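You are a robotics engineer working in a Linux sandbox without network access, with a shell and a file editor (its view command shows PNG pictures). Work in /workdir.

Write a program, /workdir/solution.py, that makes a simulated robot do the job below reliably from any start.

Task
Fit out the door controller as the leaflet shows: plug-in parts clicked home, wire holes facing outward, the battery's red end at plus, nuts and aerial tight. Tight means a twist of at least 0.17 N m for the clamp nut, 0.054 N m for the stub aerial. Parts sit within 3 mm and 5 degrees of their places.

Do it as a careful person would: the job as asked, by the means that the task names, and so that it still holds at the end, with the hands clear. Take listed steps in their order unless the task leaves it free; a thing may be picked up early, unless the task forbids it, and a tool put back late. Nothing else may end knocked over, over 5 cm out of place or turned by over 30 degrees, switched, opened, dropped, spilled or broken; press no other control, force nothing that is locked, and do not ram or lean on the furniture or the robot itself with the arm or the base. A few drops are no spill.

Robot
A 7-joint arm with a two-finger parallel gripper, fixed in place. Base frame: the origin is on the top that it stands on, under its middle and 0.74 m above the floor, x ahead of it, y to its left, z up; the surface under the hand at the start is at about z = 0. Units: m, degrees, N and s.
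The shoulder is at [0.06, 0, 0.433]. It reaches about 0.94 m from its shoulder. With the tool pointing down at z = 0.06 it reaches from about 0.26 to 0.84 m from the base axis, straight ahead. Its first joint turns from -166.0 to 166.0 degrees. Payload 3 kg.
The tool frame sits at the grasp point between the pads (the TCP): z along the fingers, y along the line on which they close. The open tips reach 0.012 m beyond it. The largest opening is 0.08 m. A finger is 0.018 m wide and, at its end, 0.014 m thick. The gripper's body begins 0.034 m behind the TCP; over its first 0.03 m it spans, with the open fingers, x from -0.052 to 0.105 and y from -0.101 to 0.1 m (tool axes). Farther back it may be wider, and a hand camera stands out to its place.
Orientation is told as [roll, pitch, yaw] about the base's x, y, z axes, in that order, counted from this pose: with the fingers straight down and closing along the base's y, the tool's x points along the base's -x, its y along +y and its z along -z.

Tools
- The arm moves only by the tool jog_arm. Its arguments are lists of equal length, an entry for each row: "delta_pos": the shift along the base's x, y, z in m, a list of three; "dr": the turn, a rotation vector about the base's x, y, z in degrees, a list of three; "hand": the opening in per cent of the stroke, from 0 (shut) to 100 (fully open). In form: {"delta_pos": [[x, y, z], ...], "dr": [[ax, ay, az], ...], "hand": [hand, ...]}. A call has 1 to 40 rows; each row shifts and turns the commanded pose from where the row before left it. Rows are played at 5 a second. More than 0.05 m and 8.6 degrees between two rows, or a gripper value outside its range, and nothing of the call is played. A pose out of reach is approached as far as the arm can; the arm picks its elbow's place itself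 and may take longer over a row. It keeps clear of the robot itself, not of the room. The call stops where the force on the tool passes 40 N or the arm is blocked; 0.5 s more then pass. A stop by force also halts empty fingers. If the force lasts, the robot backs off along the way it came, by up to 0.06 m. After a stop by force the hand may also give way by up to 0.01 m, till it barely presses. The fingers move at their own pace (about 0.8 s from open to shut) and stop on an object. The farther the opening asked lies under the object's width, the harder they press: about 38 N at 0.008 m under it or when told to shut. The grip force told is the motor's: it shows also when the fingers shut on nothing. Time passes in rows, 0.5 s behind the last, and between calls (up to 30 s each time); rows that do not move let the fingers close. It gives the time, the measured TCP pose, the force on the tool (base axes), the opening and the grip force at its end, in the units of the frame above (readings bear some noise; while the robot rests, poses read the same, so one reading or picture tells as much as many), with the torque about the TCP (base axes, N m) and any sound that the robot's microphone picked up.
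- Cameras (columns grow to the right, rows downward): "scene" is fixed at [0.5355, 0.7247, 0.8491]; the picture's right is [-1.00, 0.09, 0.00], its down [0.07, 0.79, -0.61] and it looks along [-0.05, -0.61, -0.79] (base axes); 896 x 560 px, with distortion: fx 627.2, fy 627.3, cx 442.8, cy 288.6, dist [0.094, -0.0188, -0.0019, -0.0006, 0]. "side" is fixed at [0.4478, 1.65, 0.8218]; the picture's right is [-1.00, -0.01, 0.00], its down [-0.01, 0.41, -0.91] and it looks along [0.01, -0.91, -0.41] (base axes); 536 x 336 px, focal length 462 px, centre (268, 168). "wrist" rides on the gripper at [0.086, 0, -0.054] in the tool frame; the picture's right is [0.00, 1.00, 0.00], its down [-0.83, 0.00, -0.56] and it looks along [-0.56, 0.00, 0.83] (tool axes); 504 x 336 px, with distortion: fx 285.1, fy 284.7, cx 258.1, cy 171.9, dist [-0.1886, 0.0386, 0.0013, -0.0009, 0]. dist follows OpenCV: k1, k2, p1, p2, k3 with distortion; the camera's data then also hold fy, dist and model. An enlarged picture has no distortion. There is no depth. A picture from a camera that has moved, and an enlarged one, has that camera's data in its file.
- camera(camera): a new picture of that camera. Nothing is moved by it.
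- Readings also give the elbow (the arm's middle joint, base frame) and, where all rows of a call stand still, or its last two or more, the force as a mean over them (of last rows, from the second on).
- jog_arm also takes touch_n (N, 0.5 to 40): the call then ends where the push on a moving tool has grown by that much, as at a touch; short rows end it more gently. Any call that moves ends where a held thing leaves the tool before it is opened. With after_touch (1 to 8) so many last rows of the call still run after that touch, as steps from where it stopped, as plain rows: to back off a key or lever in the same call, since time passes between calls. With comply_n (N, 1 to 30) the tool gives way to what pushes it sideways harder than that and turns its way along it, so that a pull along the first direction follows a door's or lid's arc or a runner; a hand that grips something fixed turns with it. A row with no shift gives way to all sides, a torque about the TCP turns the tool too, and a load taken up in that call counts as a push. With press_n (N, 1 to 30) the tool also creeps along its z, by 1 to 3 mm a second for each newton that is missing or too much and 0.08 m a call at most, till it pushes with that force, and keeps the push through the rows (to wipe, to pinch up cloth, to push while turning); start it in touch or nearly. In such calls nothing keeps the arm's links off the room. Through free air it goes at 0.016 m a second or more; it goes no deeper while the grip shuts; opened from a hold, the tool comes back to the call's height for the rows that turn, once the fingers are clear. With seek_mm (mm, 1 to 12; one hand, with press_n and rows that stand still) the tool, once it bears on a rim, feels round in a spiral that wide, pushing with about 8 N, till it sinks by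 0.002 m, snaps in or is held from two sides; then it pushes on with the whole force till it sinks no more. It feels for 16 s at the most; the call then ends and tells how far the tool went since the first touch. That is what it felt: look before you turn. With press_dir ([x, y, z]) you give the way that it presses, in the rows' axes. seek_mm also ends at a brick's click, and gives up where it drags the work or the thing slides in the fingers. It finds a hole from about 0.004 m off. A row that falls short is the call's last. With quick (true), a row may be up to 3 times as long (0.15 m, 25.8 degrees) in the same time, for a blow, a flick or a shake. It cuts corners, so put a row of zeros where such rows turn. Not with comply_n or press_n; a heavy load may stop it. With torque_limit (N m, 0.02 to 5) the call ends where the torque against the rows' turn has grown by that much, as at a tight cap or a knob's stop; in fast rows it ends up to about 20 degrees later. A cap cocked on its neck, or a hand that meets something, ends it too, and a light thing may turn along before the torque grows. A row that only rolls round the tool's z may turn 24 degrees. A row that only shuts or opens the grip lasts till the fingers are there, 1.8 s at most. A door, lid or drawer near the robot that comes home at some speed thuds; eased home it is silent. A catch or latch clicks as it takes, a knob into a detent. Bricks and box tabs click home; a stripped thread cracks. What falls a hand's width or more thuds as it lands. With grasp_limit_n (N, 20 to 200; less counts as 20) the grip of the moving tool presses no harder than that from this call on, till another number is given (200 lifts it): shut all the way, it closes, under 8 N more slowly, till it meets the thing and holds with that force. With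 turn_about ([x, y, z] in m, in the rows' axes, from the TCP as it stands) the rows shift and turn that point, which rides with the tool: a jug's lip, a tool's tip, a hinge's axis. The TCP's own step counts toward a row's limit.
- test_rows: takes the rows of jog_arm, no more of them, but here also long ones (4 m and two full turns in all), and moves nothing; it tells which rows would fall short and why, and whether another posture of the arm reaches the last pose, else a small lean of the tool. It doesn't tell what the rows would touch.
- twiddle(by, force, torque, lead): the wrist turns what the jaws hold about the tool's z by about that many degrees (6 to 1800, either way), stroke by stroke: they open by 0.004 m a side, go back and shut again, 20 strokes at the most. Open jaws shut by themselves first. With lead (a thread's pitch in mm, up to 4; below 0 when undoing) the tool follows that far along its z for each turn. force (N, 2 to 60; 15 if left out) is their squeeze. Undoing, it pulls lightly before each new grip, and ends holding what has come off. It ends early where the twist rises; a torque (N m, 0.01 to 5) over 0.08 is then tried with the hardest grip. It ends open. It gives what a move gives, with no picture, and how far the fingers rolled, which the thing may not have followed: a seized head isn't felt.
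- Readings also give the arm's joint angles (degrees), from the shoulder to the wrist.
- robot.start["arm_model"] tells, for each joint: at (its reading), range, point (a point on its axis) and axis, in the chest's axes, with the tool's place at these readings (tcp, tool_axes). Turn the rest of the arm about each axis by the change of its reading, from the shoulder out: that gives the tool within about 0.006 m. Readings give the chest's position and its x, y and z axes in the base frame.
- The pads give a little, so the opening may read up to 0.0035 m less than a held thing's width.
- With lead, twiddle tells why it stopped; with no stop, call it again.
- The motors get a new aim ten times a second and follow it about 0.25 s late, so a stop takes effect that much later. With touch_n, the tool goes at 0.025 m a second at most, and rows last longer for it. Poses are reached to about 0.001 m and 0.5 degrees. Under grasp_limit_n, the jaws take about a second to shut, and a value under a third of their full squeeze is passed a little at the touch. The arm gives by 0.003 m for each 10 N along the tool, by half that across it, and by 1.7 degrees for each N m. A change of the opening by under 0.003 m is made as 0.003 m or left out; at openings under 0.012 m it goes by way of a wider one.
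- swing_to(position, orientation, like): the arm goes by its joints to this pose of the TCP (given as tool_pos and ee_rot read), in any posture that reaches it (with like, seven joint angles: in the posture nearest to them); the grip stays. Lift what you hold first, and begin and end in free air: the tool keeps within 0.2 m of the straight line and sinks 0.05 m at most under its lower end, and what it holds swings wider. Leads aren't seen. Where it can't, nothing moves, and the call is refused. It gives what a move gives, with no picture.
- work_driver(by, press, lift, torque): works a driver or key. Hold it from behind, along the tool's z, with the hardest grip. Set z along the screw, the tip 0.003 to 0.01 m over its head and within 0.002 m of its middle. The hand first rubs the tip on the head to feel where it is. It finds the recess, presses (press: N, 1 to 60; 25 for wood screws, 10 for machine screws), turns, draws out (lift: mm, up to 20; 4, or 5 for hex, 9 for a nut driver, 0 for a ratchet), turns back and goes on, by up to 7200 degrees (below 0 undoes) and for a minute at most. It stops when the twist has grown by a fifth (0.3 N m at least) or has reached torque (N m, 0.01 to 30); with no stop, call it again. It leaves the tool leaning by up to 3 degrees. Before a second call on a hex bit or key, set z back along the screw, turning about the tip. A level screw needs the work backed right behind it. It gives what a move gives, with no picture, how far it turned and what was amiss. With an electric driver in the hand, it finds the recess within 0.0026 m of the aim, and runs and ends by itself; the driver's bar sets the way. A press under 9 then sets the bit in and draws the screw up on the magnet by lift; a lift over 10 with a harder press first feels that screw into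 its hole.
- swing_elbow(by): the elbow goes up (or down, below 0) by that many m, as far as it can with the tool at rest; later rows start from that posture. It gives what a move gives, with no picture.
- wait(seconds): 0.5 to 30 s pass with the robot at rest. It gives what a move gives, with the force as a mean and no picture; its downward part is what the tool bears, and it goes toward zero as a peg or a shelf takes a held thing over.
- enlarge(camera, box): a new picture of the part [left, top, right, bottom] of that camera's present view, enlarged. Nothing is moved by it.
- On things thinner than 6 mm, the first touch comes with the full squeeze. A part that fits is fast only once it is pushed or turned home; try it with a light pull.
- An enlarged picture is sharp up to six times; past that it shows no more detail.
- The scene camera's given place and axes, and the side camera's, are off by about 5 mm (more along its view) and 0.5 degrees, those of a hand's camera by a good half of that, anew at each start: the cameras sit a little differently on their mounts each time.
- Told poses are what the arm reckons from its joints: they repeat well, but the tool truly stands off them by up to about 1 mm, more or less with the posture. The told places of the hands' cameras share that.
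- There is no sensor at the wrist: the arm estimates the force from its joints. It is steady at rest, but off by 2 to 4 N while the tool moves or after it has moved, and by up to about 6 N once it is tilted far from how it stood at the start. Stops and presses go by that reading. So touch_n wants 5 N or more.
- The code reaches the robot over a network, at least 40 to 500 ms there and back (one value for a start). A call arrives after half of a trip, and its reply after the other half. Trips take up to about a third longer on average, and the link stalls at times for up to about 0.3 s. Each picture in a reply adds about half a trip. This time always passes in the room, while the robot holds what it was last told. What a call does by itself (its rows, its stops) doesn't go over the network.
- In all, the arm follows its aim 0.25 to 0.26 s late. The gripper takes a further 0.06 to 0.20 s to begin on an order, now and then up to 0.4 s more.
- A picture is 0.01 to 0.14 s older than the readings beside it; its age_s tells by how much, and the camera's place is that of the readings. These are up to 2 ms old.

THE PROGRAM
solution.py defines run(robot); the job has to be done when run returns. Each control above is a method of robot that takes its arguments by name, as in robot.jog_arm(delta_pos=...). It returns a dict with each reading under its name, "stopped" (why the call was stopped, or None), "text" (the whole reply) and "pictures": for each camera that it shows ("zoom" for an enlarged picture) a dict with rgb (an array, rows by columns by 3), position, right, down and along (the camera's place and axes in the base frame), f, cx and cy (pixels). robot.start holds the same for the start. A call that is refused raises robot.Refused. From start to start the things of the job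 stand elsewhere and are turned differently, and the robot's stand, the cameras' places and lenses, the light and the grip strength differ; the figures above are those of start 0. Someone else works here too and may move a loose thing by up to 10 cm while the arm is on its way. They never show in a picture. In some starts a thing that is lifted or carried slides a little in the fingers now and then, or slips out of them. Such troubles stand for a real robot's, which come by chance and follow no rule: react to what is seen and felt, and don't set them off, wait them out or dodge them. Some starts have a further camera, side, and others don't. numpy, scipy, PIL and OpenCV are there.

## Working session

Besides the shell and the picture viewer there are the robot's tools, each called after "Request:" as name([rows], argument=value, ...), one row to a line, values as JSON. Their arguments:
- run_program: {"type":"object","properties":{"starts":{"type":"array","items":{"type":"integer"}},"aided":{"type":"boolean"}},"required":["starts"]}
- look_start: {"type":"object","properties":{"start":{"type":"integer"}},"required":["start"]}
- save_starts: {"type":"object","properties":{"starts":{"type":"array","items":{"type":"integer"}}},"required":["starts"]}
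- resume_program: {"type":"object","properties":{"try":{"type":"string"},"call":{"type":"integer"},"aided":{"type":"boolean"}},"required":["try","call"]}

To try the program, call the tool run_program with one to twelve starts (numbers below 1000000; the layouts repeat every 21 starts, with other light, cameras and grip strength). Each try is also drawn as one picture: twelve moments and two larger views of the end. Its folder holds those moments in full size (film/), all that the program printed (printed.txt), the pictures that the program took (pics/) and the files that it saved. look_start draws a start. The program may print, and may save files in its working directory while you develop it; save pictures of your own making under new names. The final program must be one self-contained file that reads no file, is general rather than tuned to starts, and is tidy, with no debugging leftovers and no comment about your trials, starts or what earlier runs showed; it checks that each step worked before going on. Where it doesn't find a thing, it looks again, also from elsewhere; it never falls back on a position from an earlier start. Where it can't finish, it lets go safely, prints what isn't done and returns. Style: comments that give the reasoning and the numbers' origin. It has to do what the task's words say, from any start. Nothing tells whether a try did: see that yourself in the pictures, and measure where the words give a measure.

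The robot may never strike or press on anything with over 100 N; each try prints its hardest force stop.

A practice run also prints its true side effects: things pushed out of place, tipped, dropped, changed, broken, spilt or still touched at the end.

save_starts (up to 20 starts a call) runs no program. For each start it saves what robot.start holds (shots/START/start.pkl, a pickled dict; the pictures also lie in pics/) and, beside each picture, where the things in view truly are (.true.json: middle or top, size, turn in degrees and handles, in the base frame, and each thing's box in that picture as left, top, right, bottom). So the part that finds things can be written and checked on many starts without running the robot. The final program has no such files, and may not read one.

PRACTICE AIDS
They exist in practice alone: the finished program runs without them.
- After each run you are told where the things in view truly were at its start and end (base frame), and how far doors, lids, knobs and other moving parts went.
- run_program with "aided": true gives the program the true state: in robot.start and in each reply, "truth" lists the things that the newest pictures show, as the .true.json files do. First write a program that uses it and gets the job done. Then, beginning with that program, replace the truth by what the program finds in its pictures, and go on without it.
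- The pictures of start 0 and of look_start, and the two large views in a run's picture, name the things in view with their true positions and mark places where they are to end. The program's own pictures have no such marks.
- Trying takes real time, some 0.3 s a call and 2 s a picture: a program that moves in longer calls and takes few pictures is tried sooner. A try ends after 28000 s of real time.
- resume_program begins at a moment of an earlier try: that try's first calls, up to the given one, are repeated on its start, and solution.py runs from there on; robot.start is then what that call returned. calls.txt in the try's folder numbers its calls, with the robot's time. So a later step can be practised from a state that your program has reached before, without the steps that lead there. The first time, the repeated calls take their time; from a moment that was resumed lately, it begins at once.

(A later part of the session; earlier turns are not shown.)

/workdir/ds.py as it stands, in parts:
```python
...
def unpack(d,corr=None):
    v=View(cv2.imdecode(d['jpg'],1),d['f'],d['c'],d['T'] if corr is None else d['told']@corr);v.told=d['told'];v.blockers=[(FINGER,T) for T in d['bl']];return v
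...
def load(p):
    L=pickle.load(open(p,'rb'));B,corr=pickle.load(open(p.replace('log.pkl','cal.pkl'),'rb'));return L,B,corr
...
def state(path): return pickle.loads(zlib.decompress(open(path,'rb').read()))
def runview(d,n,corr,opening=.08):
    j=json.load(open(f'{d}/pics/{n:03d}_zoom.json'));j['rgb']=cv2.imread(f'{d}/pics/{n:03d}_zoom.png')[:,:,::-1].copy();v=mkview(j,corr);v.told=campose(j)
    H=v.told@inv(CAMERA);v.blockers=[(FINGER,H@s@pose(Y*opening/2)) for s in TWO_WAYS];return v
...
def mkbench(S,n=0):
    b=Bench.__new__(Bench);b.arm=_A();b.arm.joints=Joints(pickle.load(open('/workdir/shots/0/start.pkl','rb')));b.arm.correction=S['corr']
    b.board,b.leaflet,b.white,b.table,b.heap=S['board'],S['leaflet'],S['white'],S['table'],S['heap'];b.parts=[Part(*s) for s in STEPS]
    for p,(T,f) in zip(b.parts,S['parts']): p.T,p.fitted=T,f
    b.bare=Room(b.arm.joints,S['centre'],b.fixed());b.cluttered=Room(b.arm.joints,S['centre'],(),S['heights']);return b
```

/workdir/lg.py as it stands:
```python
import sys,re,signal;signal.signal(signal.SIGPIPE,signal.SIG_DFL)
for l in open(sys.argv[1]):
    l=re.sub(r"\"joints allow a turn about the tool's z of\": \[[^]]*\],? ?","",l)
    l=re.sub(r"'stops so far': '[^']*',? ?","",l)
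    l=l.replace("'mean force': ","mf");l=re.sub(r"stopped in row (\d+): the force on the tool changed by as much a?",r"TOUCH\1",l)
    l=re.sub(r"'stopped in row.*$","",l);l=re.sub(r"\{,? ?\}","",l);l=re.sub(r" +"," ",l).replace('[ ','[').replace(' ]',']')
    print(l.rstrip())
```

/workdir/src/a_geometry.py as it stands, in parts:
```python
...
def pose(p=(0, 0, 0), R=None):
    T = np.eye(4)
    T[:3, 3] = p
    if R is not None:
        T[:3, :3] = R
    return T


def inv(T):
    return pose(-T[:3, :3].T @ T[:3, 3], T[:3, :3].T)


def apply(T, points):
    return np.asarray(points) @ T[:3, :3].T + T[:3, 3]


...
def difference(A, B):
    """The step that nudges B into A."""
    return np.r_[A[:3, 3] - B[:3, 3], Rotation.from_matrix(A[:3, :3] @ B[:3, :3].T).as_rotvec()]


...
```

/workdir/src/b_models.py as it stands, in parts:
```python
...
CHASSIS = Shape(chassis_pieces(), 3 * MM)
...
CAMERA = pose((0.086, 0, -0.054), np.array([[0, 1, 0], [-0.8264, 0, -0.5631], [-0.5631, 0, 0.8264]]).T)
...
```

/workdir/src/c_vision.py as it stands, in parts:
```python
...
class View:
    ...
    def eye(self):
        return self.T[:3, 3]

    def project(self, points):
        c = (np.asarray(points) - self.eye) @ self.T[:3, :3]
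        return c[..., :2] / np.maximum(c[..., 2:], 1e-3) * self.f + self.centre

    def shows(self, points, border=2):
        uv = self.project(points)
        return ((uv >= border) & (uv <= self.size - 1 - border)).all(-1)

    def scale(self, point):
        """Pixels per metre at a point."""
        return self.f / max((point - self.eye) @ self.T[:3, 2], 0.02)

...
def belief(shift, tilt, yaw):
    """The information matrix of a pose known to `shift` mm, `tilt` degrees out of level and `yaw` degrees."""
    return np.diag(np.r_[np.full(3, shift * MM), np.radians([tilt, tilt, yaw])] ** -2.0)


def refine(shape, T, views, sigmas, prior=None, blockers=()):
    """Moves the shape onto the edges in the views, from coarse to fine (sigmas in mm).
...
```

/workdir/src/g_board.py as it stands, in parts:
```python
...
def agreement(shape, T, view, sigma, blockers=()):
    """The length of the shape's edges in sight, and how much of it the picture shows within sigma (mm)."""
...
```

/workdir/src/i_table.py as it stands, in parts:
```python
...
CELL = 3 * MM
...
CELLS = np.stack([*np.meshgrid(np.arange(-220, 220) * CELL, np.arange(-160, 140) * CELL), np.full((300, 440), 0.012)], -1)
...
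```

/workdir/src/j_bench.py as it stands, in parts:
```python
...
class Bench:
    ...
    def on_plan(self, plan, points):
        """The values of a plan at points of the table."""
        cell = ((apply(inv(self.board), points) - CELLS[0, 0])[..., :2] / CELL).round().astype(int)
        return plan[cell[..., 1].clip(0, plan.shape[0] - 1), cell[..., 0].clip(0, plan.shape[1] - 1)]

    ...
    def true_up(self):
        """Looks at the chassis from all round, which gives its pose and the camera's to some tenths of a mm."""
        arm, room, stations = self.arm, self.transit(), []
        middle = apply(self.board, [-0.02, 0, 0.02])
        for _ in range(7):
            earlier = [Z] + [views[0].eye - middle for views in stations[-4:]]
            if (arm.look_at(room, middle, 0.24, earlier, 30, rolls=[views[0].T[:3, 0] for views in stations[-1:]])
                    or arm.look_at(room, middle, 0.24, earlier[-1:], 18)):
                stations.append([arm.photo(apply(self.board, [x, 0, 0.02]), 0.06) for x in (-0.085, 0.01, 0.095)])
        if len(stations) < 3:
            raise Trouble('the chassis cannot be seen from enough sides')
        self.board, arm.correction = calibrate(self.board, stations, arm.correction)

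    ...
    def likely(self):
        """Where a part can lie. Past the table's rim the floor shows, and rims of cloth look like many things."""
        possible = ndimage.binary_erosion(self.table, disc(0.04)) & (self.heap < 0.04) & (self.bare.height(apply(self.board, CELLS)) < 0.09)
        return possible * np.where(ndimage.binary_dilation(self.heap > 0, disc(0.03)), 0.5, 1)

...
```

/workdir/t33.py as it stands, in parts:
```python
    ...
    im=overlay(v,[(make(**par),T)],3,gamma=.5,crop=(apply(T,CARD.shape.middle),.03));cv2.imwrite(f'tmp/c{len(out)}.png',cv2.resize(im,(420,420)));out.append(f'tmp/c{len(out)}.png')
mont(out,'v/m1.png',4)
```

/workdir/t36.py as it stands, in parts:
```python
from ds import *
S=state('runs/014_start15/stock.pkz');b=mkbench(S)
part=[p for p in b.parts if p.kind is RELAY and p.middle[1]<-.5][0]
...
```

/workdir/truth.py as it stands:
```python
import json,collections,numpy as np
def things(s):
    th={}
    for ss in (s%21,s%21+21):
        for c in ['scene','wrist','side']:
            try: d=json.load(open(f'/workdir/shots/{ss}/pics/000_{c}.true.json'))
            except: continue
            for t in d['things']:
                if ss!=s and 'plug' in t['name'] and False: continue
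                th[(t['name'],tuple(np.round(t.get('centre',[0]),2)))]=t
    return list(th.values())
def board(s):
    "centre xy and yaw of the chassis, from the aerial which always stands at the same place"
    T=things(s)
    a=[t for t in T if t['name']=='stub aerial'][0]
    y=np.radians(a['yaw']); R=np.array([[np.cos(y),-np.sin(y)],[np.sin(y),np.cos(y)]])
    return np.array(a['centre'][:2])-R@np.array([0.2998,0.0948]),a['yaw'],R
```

```bash
cd /workdir && cat > t39.py <<'E'
from ds import *
np.set_printoptions(precision=2,suppress=True,linewidth=200)
U6=np.array([1e3,1e3,1e3,57.3,57.3,57.3])
import sys
for d in sys.argv[1:]:
    C=pickle.load(open(d+'/cal.pkl','rb'));T,corr=C['r'];st=[[unpack(v,corr) for v in s] for s in C['stations']]
    known=np.r_[np.full(3, 1 / 0.004), np.full(3, 1 / 0.006), 0, 0, 0, 1 / 0.001, 1 / 0.001, 0] ** 2;wobble = np.diag(np.repeat([0.0004, 0.001], 3) ** 2);A=np.diag(known)
    print(d,difference(corr,pose())*U6)
    for views in st:
        told=views[0].told
        seen,info=refine(CHASSIS,T,views,(2,1.4,1,1,.7,.7,.5,.5,.4,.3,.3,.25),(T,belief(15,1.0,5.0)))
        G = np.hstack([-np.kron(np.eye(2), told[:3, :3]), np.eye(6)]);G[:3, 3:6] = np.cross(T[:3, 3] - views[0].eye, told[:3, :3].T).T
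        W=np.linalg.solve(np.eye(6) + info @ wobble, info);A+=G.T@W@G;dd=difference(seen,T)
        ag=sum(agreement(CHASSIS,seen,v,.3) for v in views)
        print('  eye',(views[0].eye-T[:3,3]).round(2),'right',told[:3,0].round(1),'res',dd*U6,'chi',round(dd@W@dd,1),'seen',round(ag[0],2),round(ag[1]/ag[0],2))
    print('  sd',np.sqrt(np.diag(np.linalg.inv(A)))*np.r_[U6,U6])
E
OMP_NUM_THREADS=1 python3 t39.py runs/016_start28 runs/016_start27 runs/016_start35 runs/016_start30
```

```text
runs/016_start28 [0.97 1.45 1.12 0.25 0.3  0.19]
  eye [0.13 0.08 0.22] right [ 0.9  0.  -0.5] res [ 0.01 -0.05  0.17 -0.04 -0.08  0.02] chi 2.4 seen 11.17 0.56
  eye [ 0.13 -0.06  0.22] right [ 0.3 -0.8 -0.5] res [-0.01 -0.2   0.01  0.05 -0.16  0.02] chi 7.9 seen 11.0 0.55
  eye [0.02 0.14 0.22] right [ 0.5  0.7 -0.5] res [ 0.    0.54  0.2   0.12 -0.11 -0.03] chi 9.7 seen 10.72 0.63
  eye [-0.05 -0.1   0.22] right [-0.9  0.4 -0. ] res [-0.43 -0.26 -0.81  0.07 -0.17 -0.05] chi 15.7 seen 12.92 0.5
  eye [-0.11  0.01  0.22] right [0. 1. 0.] res [ 0.64 -0.18 -0.12  0.06 -0.05  0.01] chi 4.7 seen 11.61 0.55
  eye [0.13 0.08 0.22] right [ 0.9 -0.  -0.5] res [-0.14  0.01  0.13 -0.02 -0.04  0.01] chi 0.7 seen 11.19 0.56
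  eye [ 0.13 -0.05  0.22] right [ 0.3 -0.8 -0.5] res [-0.12  0.12  0.26  0.07 -0.13  0.  ] chi 7.1 seen 11.01 0.55
  sd [0.4  0.44 0.75 0.05 0.05 0.1  0.18 0.22 0.87 0.02 0.03 0.12]
runs/016_start27 [-1.02 -1.07  3.56  0.03 -0.33  0.05]
  eye [-0.    0.15  0.22] right [ 0.5  0.7 -0.5] res [ 0.09  0.21  0.07  0.07 -0.08  0.05] chi 4.4 seen 11.29 0.57
  eye [0.13 0.03 0.22] right [ 0.7 -0.5 -0.5] res [ 0.14  0.06  0.08  0.13 -0.06 -0.  ] chi 6.1 seen 10.43 0.58
  eye [ 0.08 -0.12  0.19] right [-0.7 -0.7 -0.3] res [-0.    0.    0.07  0.19 -0.01 -0.02] chi 10.4 seen 13.28 0.53
  eye [-0.15  0.11  0.19] right [ 0.2  0.9 -0.3] res [-0.04 -0.06  0.15  0.14  0.04  0.04] chi 6.5 seen 12.19 0.6
  eye [-0.06 -0.09  0.22] right [-0.9  0.4 -0. ] res [-0.06  0.02 -0.12  0.14  0.18 -0.01] chi 13.9 seen 11.63 0.57
  eye [-0.    0.15  0.22] right [ 1.  0. -0.] res [-0.14 -0.19 -0.46  0.07  0.12 -0.05] chi 7.5 seen 11.82 0.55
  eye [0.11 0.09 0.22] right [ 0.6 -0.8 -0. ] res [-0.   -0.04  0.15  0.19 -0.02 -0.02] chi 10.4 seen 11.27 0.57
  sd [0.29 0.37 0.51 0.03 0.05 0.07 0.16 0.16 0.62 0.02 0.02 0.09]
runs/016_start35 [-2.53 -0.39  1.13 -0.25 -0.13  0.43]
  eye [-0.05  0.13  0.22] right [ 0.1  0.9 -0.4] res [-0.45  0.31  0.28  0.42  0.01  0.1 ] chi 52.8 seen 11.35 0.55
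  eye [0.13 0.08 0.22] right [ 0.9 -0.  -0.5] res [ 0.16  0.22 -0.32  0.06 -0.03 -0.01] chi 2.3 seen 11.31 0.53
  eye [-0.11  0.02  0.22] right [-0.  1. -0.] res [-0.01 -0.23 -0.13  0.16  0.09 -0.01] chi 9.8 seen 11.68 0.58
  eye [-0.07 -0.13  0.19] right [-0.9  0.4 -0.1] res [ 0.08  0.25 -0.03  0.18 -0.11 -0.05] chi 13.9 seen 14.36 0.52
  eye [ 0.08 -0.09  0.22] right [-0.6 -0.8 -0.2] res [ 0.39 -0.05  0.11  0.09 -0.   -0.01] chi 3.4 seen 10.71 0.58
  eye [0.01 0.15 0.22] right [ 0.5 -0.7  0.5] res [-0.41 -0.36 -0.09  0.16  0.12  0.01] chi 13.0 seen 11.89 0.56
  eye [0.15 0.02 0.22] right [-0.4 -0.9  0.3] res [-0.09  0.01  0.36  0.12 -0.11  0.01] chi 8.5 seen 12.12 0.55
  sd [0.21 0.26 0.37 0.02 0.03 0.05 0.15 0.15 0.41 0.02 0.02 0.06]
runs/016_start30 [-1.74 -1.39 -4.21  0.22 -0.32 -0.06]
  eye [0.12 0.09 0.23] right [ 0.9 -0.  -0.5] res [-0.08 -0.1   0.09  0.02 -0.1   0.01] chi 2.8 seen 11.57 0.56
  eye [ 0.12 -0.04  0.22] right [ 0.3 -0.8 -0.5] res [-0.15  0.1   0.17  0.16 -0.11  0.01] chi 10.7 seen 10.92 0.56
  eye [0.   0.16 0.23] right [ 0.5  0.7 -0.5] res [-0.04 -0.06  0.09 -0.   -0.1   0.03] chi 3.0 seen 11.64 0.57
  eye [ 0.   -0.11  0.22] right [-0.5  0.7  0.5] res [-0.2  -0.08 -0.45  0.29 -0.11 -0.02] chi 28.4 seen 11.55 0.55
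  eye [-0.11  0.09  0.22] right [ 0.1  1.  -0.2] res [ 0.21  0.48  0.04  0.21 -0.    0.03] chi 14.0 seen 12.33 0.61
  eye [0.12 0.09 0.22] right [ 0.6 -0.8 -0. ] res [ 0.07 -0.16 -0.11  0.1  -0.13 -0.02] chi 7.6 seen 11.43 0.59
  eye [ 0.12 -0.04  0.22] right [-0.6 -0.8  0. ] res [ 0.2  -0.11  0.06  0.1  -0.21 -0.04] chi 16.1 seen 11.36 0.58
  sd [0.23 0.28 0.46 0.03 0.04 0.07 0.18 0.16 0.5  0.02 0.02 0.07]
```

```bash
cd /workdir && cat > t40.py <<'E'
from ds import *
np.set_printoptions(precision=2,suppress=True,linewidth=200)
for d in sorted(glob.glob('runs/016_start*'))+sorted(glob.glob('runs/014_start*')):
    A=[];b=[]
    for f in sorted(glob.glob(d+'/d*_as_seen.pkl')):
        D=pickle.load(open(f,'rb'))
        if len(D['views'])!=2: continue
        told=D['views'][0]['told'];tool=told@inv(CAMERA);p=apply(tool,[0,0,.025])
        if np.linalg.norm(apply(inv(D['T']),p)[:2])>.15: continue
        A.append(np.hstack([np.eye(3),tool[:3,:3]]));b.append((apply(D['R']@inv(D['T']),p)-p)*1e3)
    A=np.vstack(A);b=np.concatenate(b);x=np.linalg.solve(A.T@A+.1*np.eye(6),A.T@b)
    print(d[5:],len(b)//3,'rms',np.sqrt((b.reshape(-1,3)**2).mean(0)),'world',x[:3],'tool',x[3:],'rest',np.sqrt(((b-A@x).reshape(-1,3)**2).mean(0)))
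E
OMP_NUM_THREADS=1 python3 t40.py
```

```text
016_start21 11 rms [0.47 0.26 0.36] world [-0.09  0.19  0.46] tool [0.01 0.32 0.33] rest [0.3  0.27 0.3 ]
016_start24 15 rms [0.55 0.5  0.64] world [ 0.39 -0.05  0.16] tool [-0.41  0.22  0.53] rest [0.39 0.28 0.52]
016_start25 16 rms [0.32 0.4  0.57] world [ 0.13  0.06 -0.39] tool [-0.16 -0.05 -0.13] rest [0.32 0.35 0.48]
016_start27 15 rms [0.27 0.4  0.44] world [ 0.1  -0.25 -0.2 ] tool [-0.16  0.08 -0.03] rest [0.26 0.2  0.4 ]
016_start28 17 rms [1.21 1.51 0.88] world [-0.06 -0.59  0.59] tool [-0.17  1.14  0.66] rest [0.83 0.79 0.79]
016_start30 17 rms [0.5  0.65 0.4 ] world [ 0.22 -0.05  0.48] tool [-0.06  0.47  0.65] rest [0.46 0.37 0.37]
016_start31 14 rms [0.37 0.35 0.69] world [ 0.44 -0.25 -0.04] tool [-0.12 -0.03  0.47] rest [0.23 0.25 0.48]
016_start35 15 rms [0.3  0.7  0.59] world [ 0.14 -0.31  0.21] tool [-0.25 -0.12  0.47] rest [0.27 0.56 0.52]
016_start41 15 rms [0.34 0.25 0.55] world [-0.03 -0.16  0.05] tool [-0.18 -0.13  0.16] rest [0.33 0.18 0.51]Traceback (most recent call last):
  File "/workdir/t40.py", line 11, in <module>
    A=np.vstack(A);b=np.concatenate(b);x=np.linalg.solve(A.T@A+.1*np.eye(6),A.T@b)
    return _nx.concatenate(arrs, 0, dtype=dtype, casting=casting)
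           ~~~~~~~~~~~~~~~^^^^^^^^^^^^^^^^^^^^^^^^^^^^^^^^^^^^^^^
ValueError: need at least one array to concatenate
```

```bash
cd /workdir && python3 lg.py runs/016_start31/out.txt | grep "red fuse" | cut -c1-160 | head -40; python3 - <<'E'
from ds import *
d='runs/016_start31';S=state(d+'/stock.pkz');b=mkbench(S);p=np.array([.491,.275,.005])
print('heap at',b.on_plan(b.heap,p),'likely',b.on_plan(b.likely(),p),'table',b.on_plan(b.table,p), apply(inv(b.leaflet),p))
ims=[]
for n in range(1,140):
    try: v=runview(d,n,S['corr'])
    except Exception: continue
    if v.shows(p[None],10)[0]:
        c=v.project(p).astype(int);r=int(.05*v.scale(p));im=cv2.copyMakeBorder(v.rgb[:,:,::-1],r,r,r,r,0)[c[1]:c[1]+2*r,c[0]:c[0]+2*r];im=cv2.resize(im,(240,240),interpolation=cv2.INTER_CUBIC);cv2.putText(im,str(n),(3,14),0,.5,(255,255,255));ims.append(im)
h=cv2.cvtColor((np.clip(b.heap/.1,0,1)*200+40*b.table).astype(np.uint8),cv2.COLOR_GRAY2BGR);c=((apply(inv(b.board),p)-CELLS[0,0])[:2]/CELL).astype(int);cv2.circle(h,tuple(c.tolist()),2,(0,0,255));ims.append(cv2.resize(h[::-1],(240,240)))
ims+= [np.zeros_like(ims[0])]*(-len(ims)%5);cv2.imwrite('v/m1.png',np.vstack([np.hstack(ims[i:i+5]) for i in range(0,len(ims),5)]))
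E
```

```text
122 182 interpret d011 red fuse 2 score 42 lead 17 [0.22 0.51] [550.3 266.4 11.4] up [-0.11 0.19 0.97] 1.1
128 192 interpret d012 red fuse 2 score 42 lead 6 [0.22 0.48] [626. 301.7 10.8] up [0.14 -0.11 0.98] 1.3
181 305 interpret d031 red fuse 2 score 46 lead 2 [0.22 0.54] [538. 275.9 12.] up [0.24 -0.07 0.97] 1.3
189 316 interpret d032 red fuse 2 score 29 lead 2 [0.14 0.5] [622.2 300.1 10.5] up [-0. -0. 1.] 0.9
194 324 interpret d033 red fuse 2 score 55 lead 8 [0.3 0.45] [593. 474.4 5.4] up [0.18 0.09 0.98] 1.3
198 331 interpret d034 red fuse 2 score 48 lead 3 [0.2 0.36] [479.2 448.6 10.5] up [-0. -0. 1.] 1.2
204 342 interpret d035 red fuse 2 score 37 lead 20 [0.19 0.6] [569.1 279.1 11.4] up [0.31 -0.22 0.93] 1.2
209 351 stock missing ['red fuse'] 73 MB 299
255 408 interpret d039 red fuse 2 score -139 lead 2 [0.05 -1.] [594. 535.2 11.3] up [-0.67 -0.34 0.66] 1.2
261 419 interpret d040 red fuse 2 score 38 lead 3 [0.19 0.6] [561.4 278.7 15.4] up [-0.31 0.15 0.94] 1.2
266 426 interpret d041 red fuse 2 score 46 lead 20 [0.23 0.52] [550.7 266.4 10.9] up [-0.09 0.17 0.98] 1.2
271 435 interpret d042 red fuse 2 score 53 lead 15 [0.24 0.54] [634.5 321.9 10.5] up [0. 0. 1.] 1.1
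276 445 interpret d043 red fuse 2 score 33 lead 8 [0.14 0.52] [577.9 276.6 10.5] up [-0. 0. 1.] 1.1
281 452 interpret d044 red fuse 2 score 41 lead 5 [0.26 0.46] [479.8 447.8 8.7] up [0.23 -0.25 0.94] 1.2
334 514 interpret d045 red fuse 2 score -50 lead 3 [0.1 -0.35] [538.5 509.5 12.3] up [-0.43 0.02 0.9] 1.1
338 520 interpret d046 red fuse 2 score 14 lead 2 [0.11 0.45] [505.9 473.7 13.9] up [0.69 0.08 0.72] 1.3
342 526 interpret d047 red fuse 2 score -132 lead 41 [0. -1.] [559.9 508.9 8.9] up [-0.08 -0.42 0.9] 1.2
347 533 interpret d048 red fuse 2 score -67 lead 16 [0.04 -0.29] [598.8 500.5 7.6] up [0.4 -0.14 0.9] 1.1
351 539 interpret d049 red fuse 2 score 30 lead 20 [0.2 0.42] [500.5 468.9 8.5] up [0.52 -0.43 0.74] 1.0
357 551 interpret d050 red fuse 2 score 56 lead 6 [0.25 0.55] [635.6 321.5 8.3] up [0.07 0.23 0.97] 1.1
357 551 find_again red fuse False
357 551 FAILED red fuse cpu 137 real 1121
1277 2470 interpret d302 red fuse 2 score 47 lead 19 [0.24 0.52] [550.4 266.4 11.6] up [-0.09 0.18 0.98] 1.2
1283 2481 interpret d303 red fuse 2 score 40 lead 6 [0.17 0.59] [645.7 320.8 8.] up [0.2 -0.01 0.98] 1.2
1290 2492 interpret d304 red fuse 2 score 36 lead 8 [0.26 0.32] [479.5 435.2 0.4] up [0.5 0.83 0.25] 1.1
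1296 2505 interpret d305 red fuse 2 score 32 lead 4 [0.17 0.56] [575.7 275.3 13.5] up [0.18 -0.16 0.97] 1.2
1301 2512 interpret d306 red fuse 2 score 33 lead 3 [0.21 0.44] [577.6 266.9 6.7] up [0.1 0.08 0.99] 1.3
1306 2520 interpret d307 red fuse 2 score 45 lead 9 [0.23 0.52] [505.1 283.1 14.9] up [-0.02 0.15 0.99] 1.1
1351 2572 interpret d308 red fuse 2 score -131 lead 12 [0.03 -0.66] [549.2 494.1 17.7] up [0.3 -0.06 0.95] 1.2
1355 2577 interpret d309 red fuse 2 score -112 lead 43 [0.05 -0.43] [568.1 490.6 7.3] up [0.87 -0.48 -0.09] 0.8
1359 2582 interpret d310 red fuse 2 score -128 lead 4 [0.1 -0.39] [592.9 489.8 9.7] up [0.72 -0.34 0.61] 1.1
1366 2596 interpret d311 red fuse 2 score 37 lead 9 [0.11 0.5] [579.8 276.5 10.5] up [0. -0. 1.] 1.1
1372 2605 interpret d312 red fuse 2 score 36 lead 12 [0.17 0.5] [551.7 267.6 10.5] up [0. 0. 1.] 1.1
1376 2610 interpret d313 red fuse 2 score 58 lead 7 [0.26 0.58] [671.6 324.5 9.4] up [0.24 0.22 0.95] 1.2
1376 2610 find_again red fuse False
1376 2610 FAILED red fuse cpu 368 real 6484
heap at 0.0251814 likely 0.5 table True [-0.31019227  0.02985972  0.00481635]
```

View /workdir/v/m1.png

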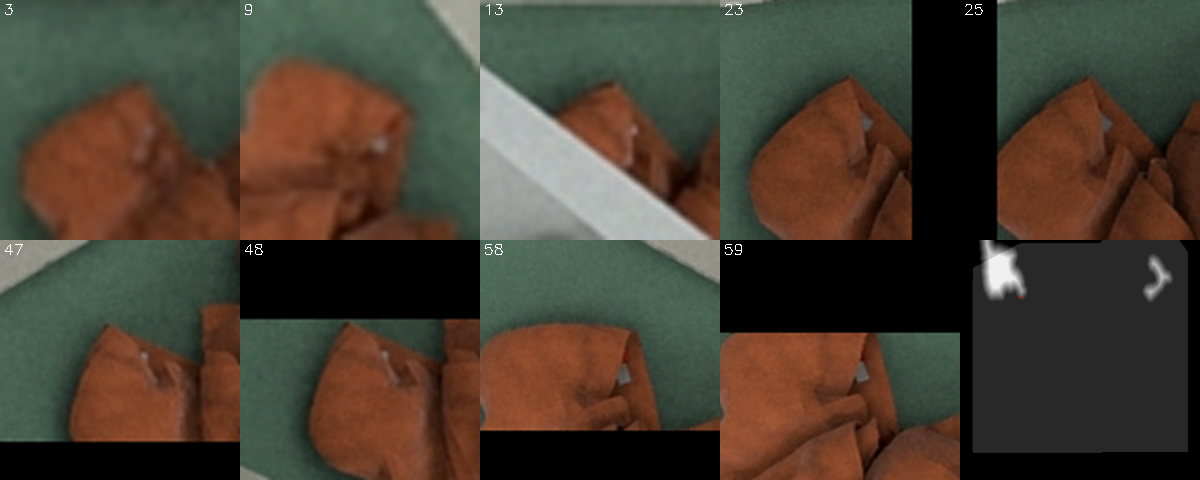

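```bash
cd /workdir && ctx(){ python3 lg.py runs/016_start$1/out.txt | grep -v " fit d" | grep -B$3 -A$4 -m1 "$2" | cut -c1-170; echo; }; echo 41; ctx 41 "held back" 8 22; echo 25; ctx 25 "given way" 16 3; echo 30; ctx 30 "is stuck" 18 8
```

```text
41
616 1080 look_again d136 [-0.6 0.3 -0. -0.3 -0. 2.5]
616 1080 as_seen d137 [0.3 -0.5 -0.8 0.2 -0.2 0.1]
616 1080 shares 0.56
618 1084 jog {'touch_n': 7} [0. 0. -42.8] z 31.8 F [0.5, 2.0, -3.1] o 12.9
619 1084 look_again d138 [0. -0.2 0.2 -0.1 -0.3 0.5]
619 1084 as_seen d139 [-0. 0.1 -0.7 0.3 -0.2 -0.1]
619 1084 shares 0.49
622 1089 jog {'touch_n': 15} [0. 0. 44.5] z 38.9 F [-1.3, 0.4, 3.8] o 4.6 TOUCH4
622 1089 TROUBLE in line_up the hand is held back
622 1089 TROUBLE in seat the hand is held back
623 1090 jog {'touch_n': 6} [0. 0. -38.9] z 40.0 F [-1.3, 2.3, 1.1] o 4.6 TOUCH2
624 1092 jog {'touch_n': 6} [0. 0. -40.] z 40.1 F [-3.5, 0.7, 0.5] o 4.6 TOUCH2
627 1097 jog {'touch_n': 15} [0. 0. 34.1] z 74.2 F [-1.0, 2.0, -3.3] o 12.5
627 1097 RECOVERED from the hand is held back
637 1108 interpret d142 speech card 2 score 311 lead 999 [0.58 0.37] [590.4 -380.6 23.8] up [0. -0. 1.] 1.3
637 1108 find_again speech card True
637 1108 PLAN speech card up [0. -0. 1.] width 5.2 13 at [0. 0. 24.7] lean 0 (0, 'SEAT') 1.9
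642 1122 look_again d143 [0. 0.3 -0. -0. 0.1 1.3]
642 1122 as_seen d144 [0.8 -0.6 -0.9 0.3 -0.2 0.1]
642 1122 shares 0.56
644 1127 jog {'touch_n': 7} [0. 0. -42.7] z 33.5 F [-1.5, 1.1, -2.7] o 12.9
645 1127 look_again d145 [-0.2 -0.2 0.2 -0.3 -0.1 0.6]
645 1127 as_seen d146 [-0.1 -0.4 -1.4 0.4 -0.4 0.]
645 1127 shares 0.46
648 1133 jog {'touch_n': 15} [0. 0. 45.] z 78.5 F [0.9, 2.0, -2.3] o 4.6
648 1133 low_route 1 0.0
650 1134 CHECK True [0.49 0.52 0.44 0.53 0.5 0.46 0.47 0.42 0.49 0.42]
652 1139 jog {'touch_n': 8} [0. 0. -17.1] z 61.6 F [-2.5, 0.8, -2.3] o 4.6
653 1139 CHECK True [0.51 0.55 0.46 0.55 0.53 0.48 0.5 0.42 0.5 0.42]
655 1139 as_seen d167 [0.1 0. -0.2 0.5 -0. 0.1]
655 1139 LINEUP shift [0.1 0.1 -0.2]

25
435 628 jog {'touch_n': 14} [0. 0. -16.] z 50.4 F [-1.5, 2.0, 2.3] o 21.6 TOUCH6
435 628 PUSH 14 left 6.0 clicked False
436 630 jog {'touch_n': 24} [0. 0. -14.2] z 50.2 F [-1.1, 2.3, 3.3] o 21.6 TOUCH6
436 630 PUSH 24 left 5.8 clicked False
437 631 jog {'touch_n': 15} [0. 0. 5.] z 55.1 F [-1.3, 0.1, 0.5] o 21.6
438 631 CHECK True [0.48 0.65 0.59 0.59 0.56 0.59 0.34 0.32 0.56 0.4] moved [1.3 0.1 -2.1 0.4 -1.8 -0.6]
439 633 jog {'touch_n': 10} [-3.8 4.1 0.] z 55.0 F [-0.5, 0.4, 0.0] o 21.6
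440 635 jog {'touch_n': 14} [0. 0. -16.6] z 50.8 F [-1.0, 0.4, 0.9] o 21.6 TOUCH7
440 635 PUSH 14 left 6.9 clicked False
441 638 jog {'touch_n': 24} [0. 0. -15.1] z 46.7 F [-0.9, 0.1, 1.9] o 21.6 TOUCH9
441 638 PUSH 24 left 2.8 clicked False
442 640 jog {'touch_n': 34} [0. 0. -14.] z 42.0 F [-1.1, 1.5, 1.2] o 21.6 TOUCH9
442 640 PUSH 34 left -1.9 clicked False
443 642 jog {'touch_n': 40} [0. 0. -12.6] z 38.1 F [-7.5, -3.1, 29.0] o 21.6
444 643 PUSH 45 left -5.8 clicked False
445 645 jog {'touch_n': 15} [0. 0. 16.6] z 54.3 F [-2.1, -0.4, -1.6] o 21.6
445 645 TROUBLE in enter the part has given way between the pads
445 645 TROUBLE in seat the part has given way between the pads
446 647 jog {'touch_n': 15} [0. 0. 37.9] z 92.2 F [-1.8, 1.2, -0.2] o 21.6
446 647 low_route 2 0.0

30
351 533 jog {'touch_n': 8} [0. 0. -17.] z 60.4 F [0.4, -0.6, 0.2] o 36.6
352 533 CHECK True [0.8 0.81]
354 533 as_seen d075 [-0.2 -1.2 -0. 0. -0.1 0.]
354 533 LINEUP shift [-0.2 -1.2 -0.]
355 534 jog {'touch_n': 10} [-0.2 -1.2 0.] z 60.6 F [0.0, -1.0, 0.3] o 36.6
356 537 jog {'touch_n': 14} [0. 0. -21.] z 50.3 F [0.3, 0.3, 1.8] o 36.6 TOUCH11
356 537 PUSH 14 left 6.2 clicked False
357 539 jog {'touch_n': 24} [0. 0. -14.4] z 50.4 F [0.7, -1.0, 1.1] o 36.6 TOUCH6
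357 539 PUSH 24 left 6.3 clicked False
358 540 jog {'touch_n': 15} [0. 0. 4.5] z 54.4 F [0.8, -2.9, 0.3] o 36.6
359 540 CHECK True [0.81 0.82]
360 541 jog {'touch_n': 10} [1.5 0. 0.] z 54.2 F [0.1, -2.4, 0.6] o 36.6
361 542 jog {'touch_n': 14} [0. 0. -16.] z 52.2 F [1.9, -0.8, -0.3] o 36.6 TOUCH6
361 542 PUSH 14 left 8.1 clicked False
362 544 jog {'touch_n': 24} [0. 0. -16.3] z 52.2 F [1.1, -1.0, 0.5] o 36.6 TOUCH6
362 544 PUSH 24 left 8.1 clicked False
363 545 jog {'touch_n': 15} [0. 0. 3.] z 52.0 F [-1.6, -3.6, 5.4] o 36.6 stopped in row 1: the force on the tool passed its limit at
365 548 jog {'touch_n': 15} [0. 0. 28.1] z 80.5 F [1.4, -1.5, -1.1] o 41.4
365 548 TROUBLE in enter the part is stuck
365 548 TROUBLE in seat the part is stuck
366 549 jog {'touch_n': 15} [0. 0. 20.] z 100.5 F [1.0, -1.9, 0.1] o 41.4
366 549 RECOVERED from the part is stuck
372 556 interpret d077 grey plug 2 score -177 lead 999 [0.28 -0.34] [225.3 -65.1 25.2] up [-0.01 0.22 0.98] 0.5
383 566 interpret d078 grey plug 2 score 402 lead 72 [0.76 0.23] [188.5 -58.7 19.8] up [-0. -0. -1.] 2.7
383 566 interpret d079 battery clamp 2 score -53 lead 27 [0.37 -0.1] [180.4 -45.7 13.7] up [0.14 0.96 -0.24] 1.2
383 566 interpret d080 radio module 2 score 24 lead 35 [0.49 -0.16] [191.2 -58.7 19.4] up [-0.01 0.99 0.15] 1.8
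383 566 find_again grey plug True
```

```bash
cd /workdir; ls; wc -l src/*
```

```text
ba.py
bak
dbg.py
devlib.py
ds.py
dv.py
e1.py
e2.py
e3.py
e4.py
fake.py
fk.py
fk.sh
lg.py
mk.sh
mont.py
ortho.py
pics
runs
shots
snap.sh
solution.py
src
st1.py
start0
t1.py
t10.py
t11.py
t12.py
t13.py
t14.py
t15.py
t16.py
t17.py
t18.py
t19.py
t2.py
t20.py
t21.py
t22.py
t23.py
t24.py
t25.py
t26.py
t27.py
t28.py
t29.py
t3.py
t30.py
t31.py
t32.py
t33.py
t34.py
t35.py
t36.py
t37.py
t38.py
t39.py
t4.py
t40.py
t5.py
t6.py
t7.py
t8.py
t9.py
tmp
truth.py
v
x_first.py
x_late.py
x_stock.py
   197 src/a_geometry.py
   146 src/b_models.py
   135 src/c_vision.py
   103 src/d_kinematics.py
   176 src/e_room.py
   177 src/f_arm.py
   120 src/g_board.py
   219 src/h_parts.py
   101 src/i_table.py
   220 src/j_bench.py
   242 src/k_plan.py
   413 src/m_job.py
  2249 total
```

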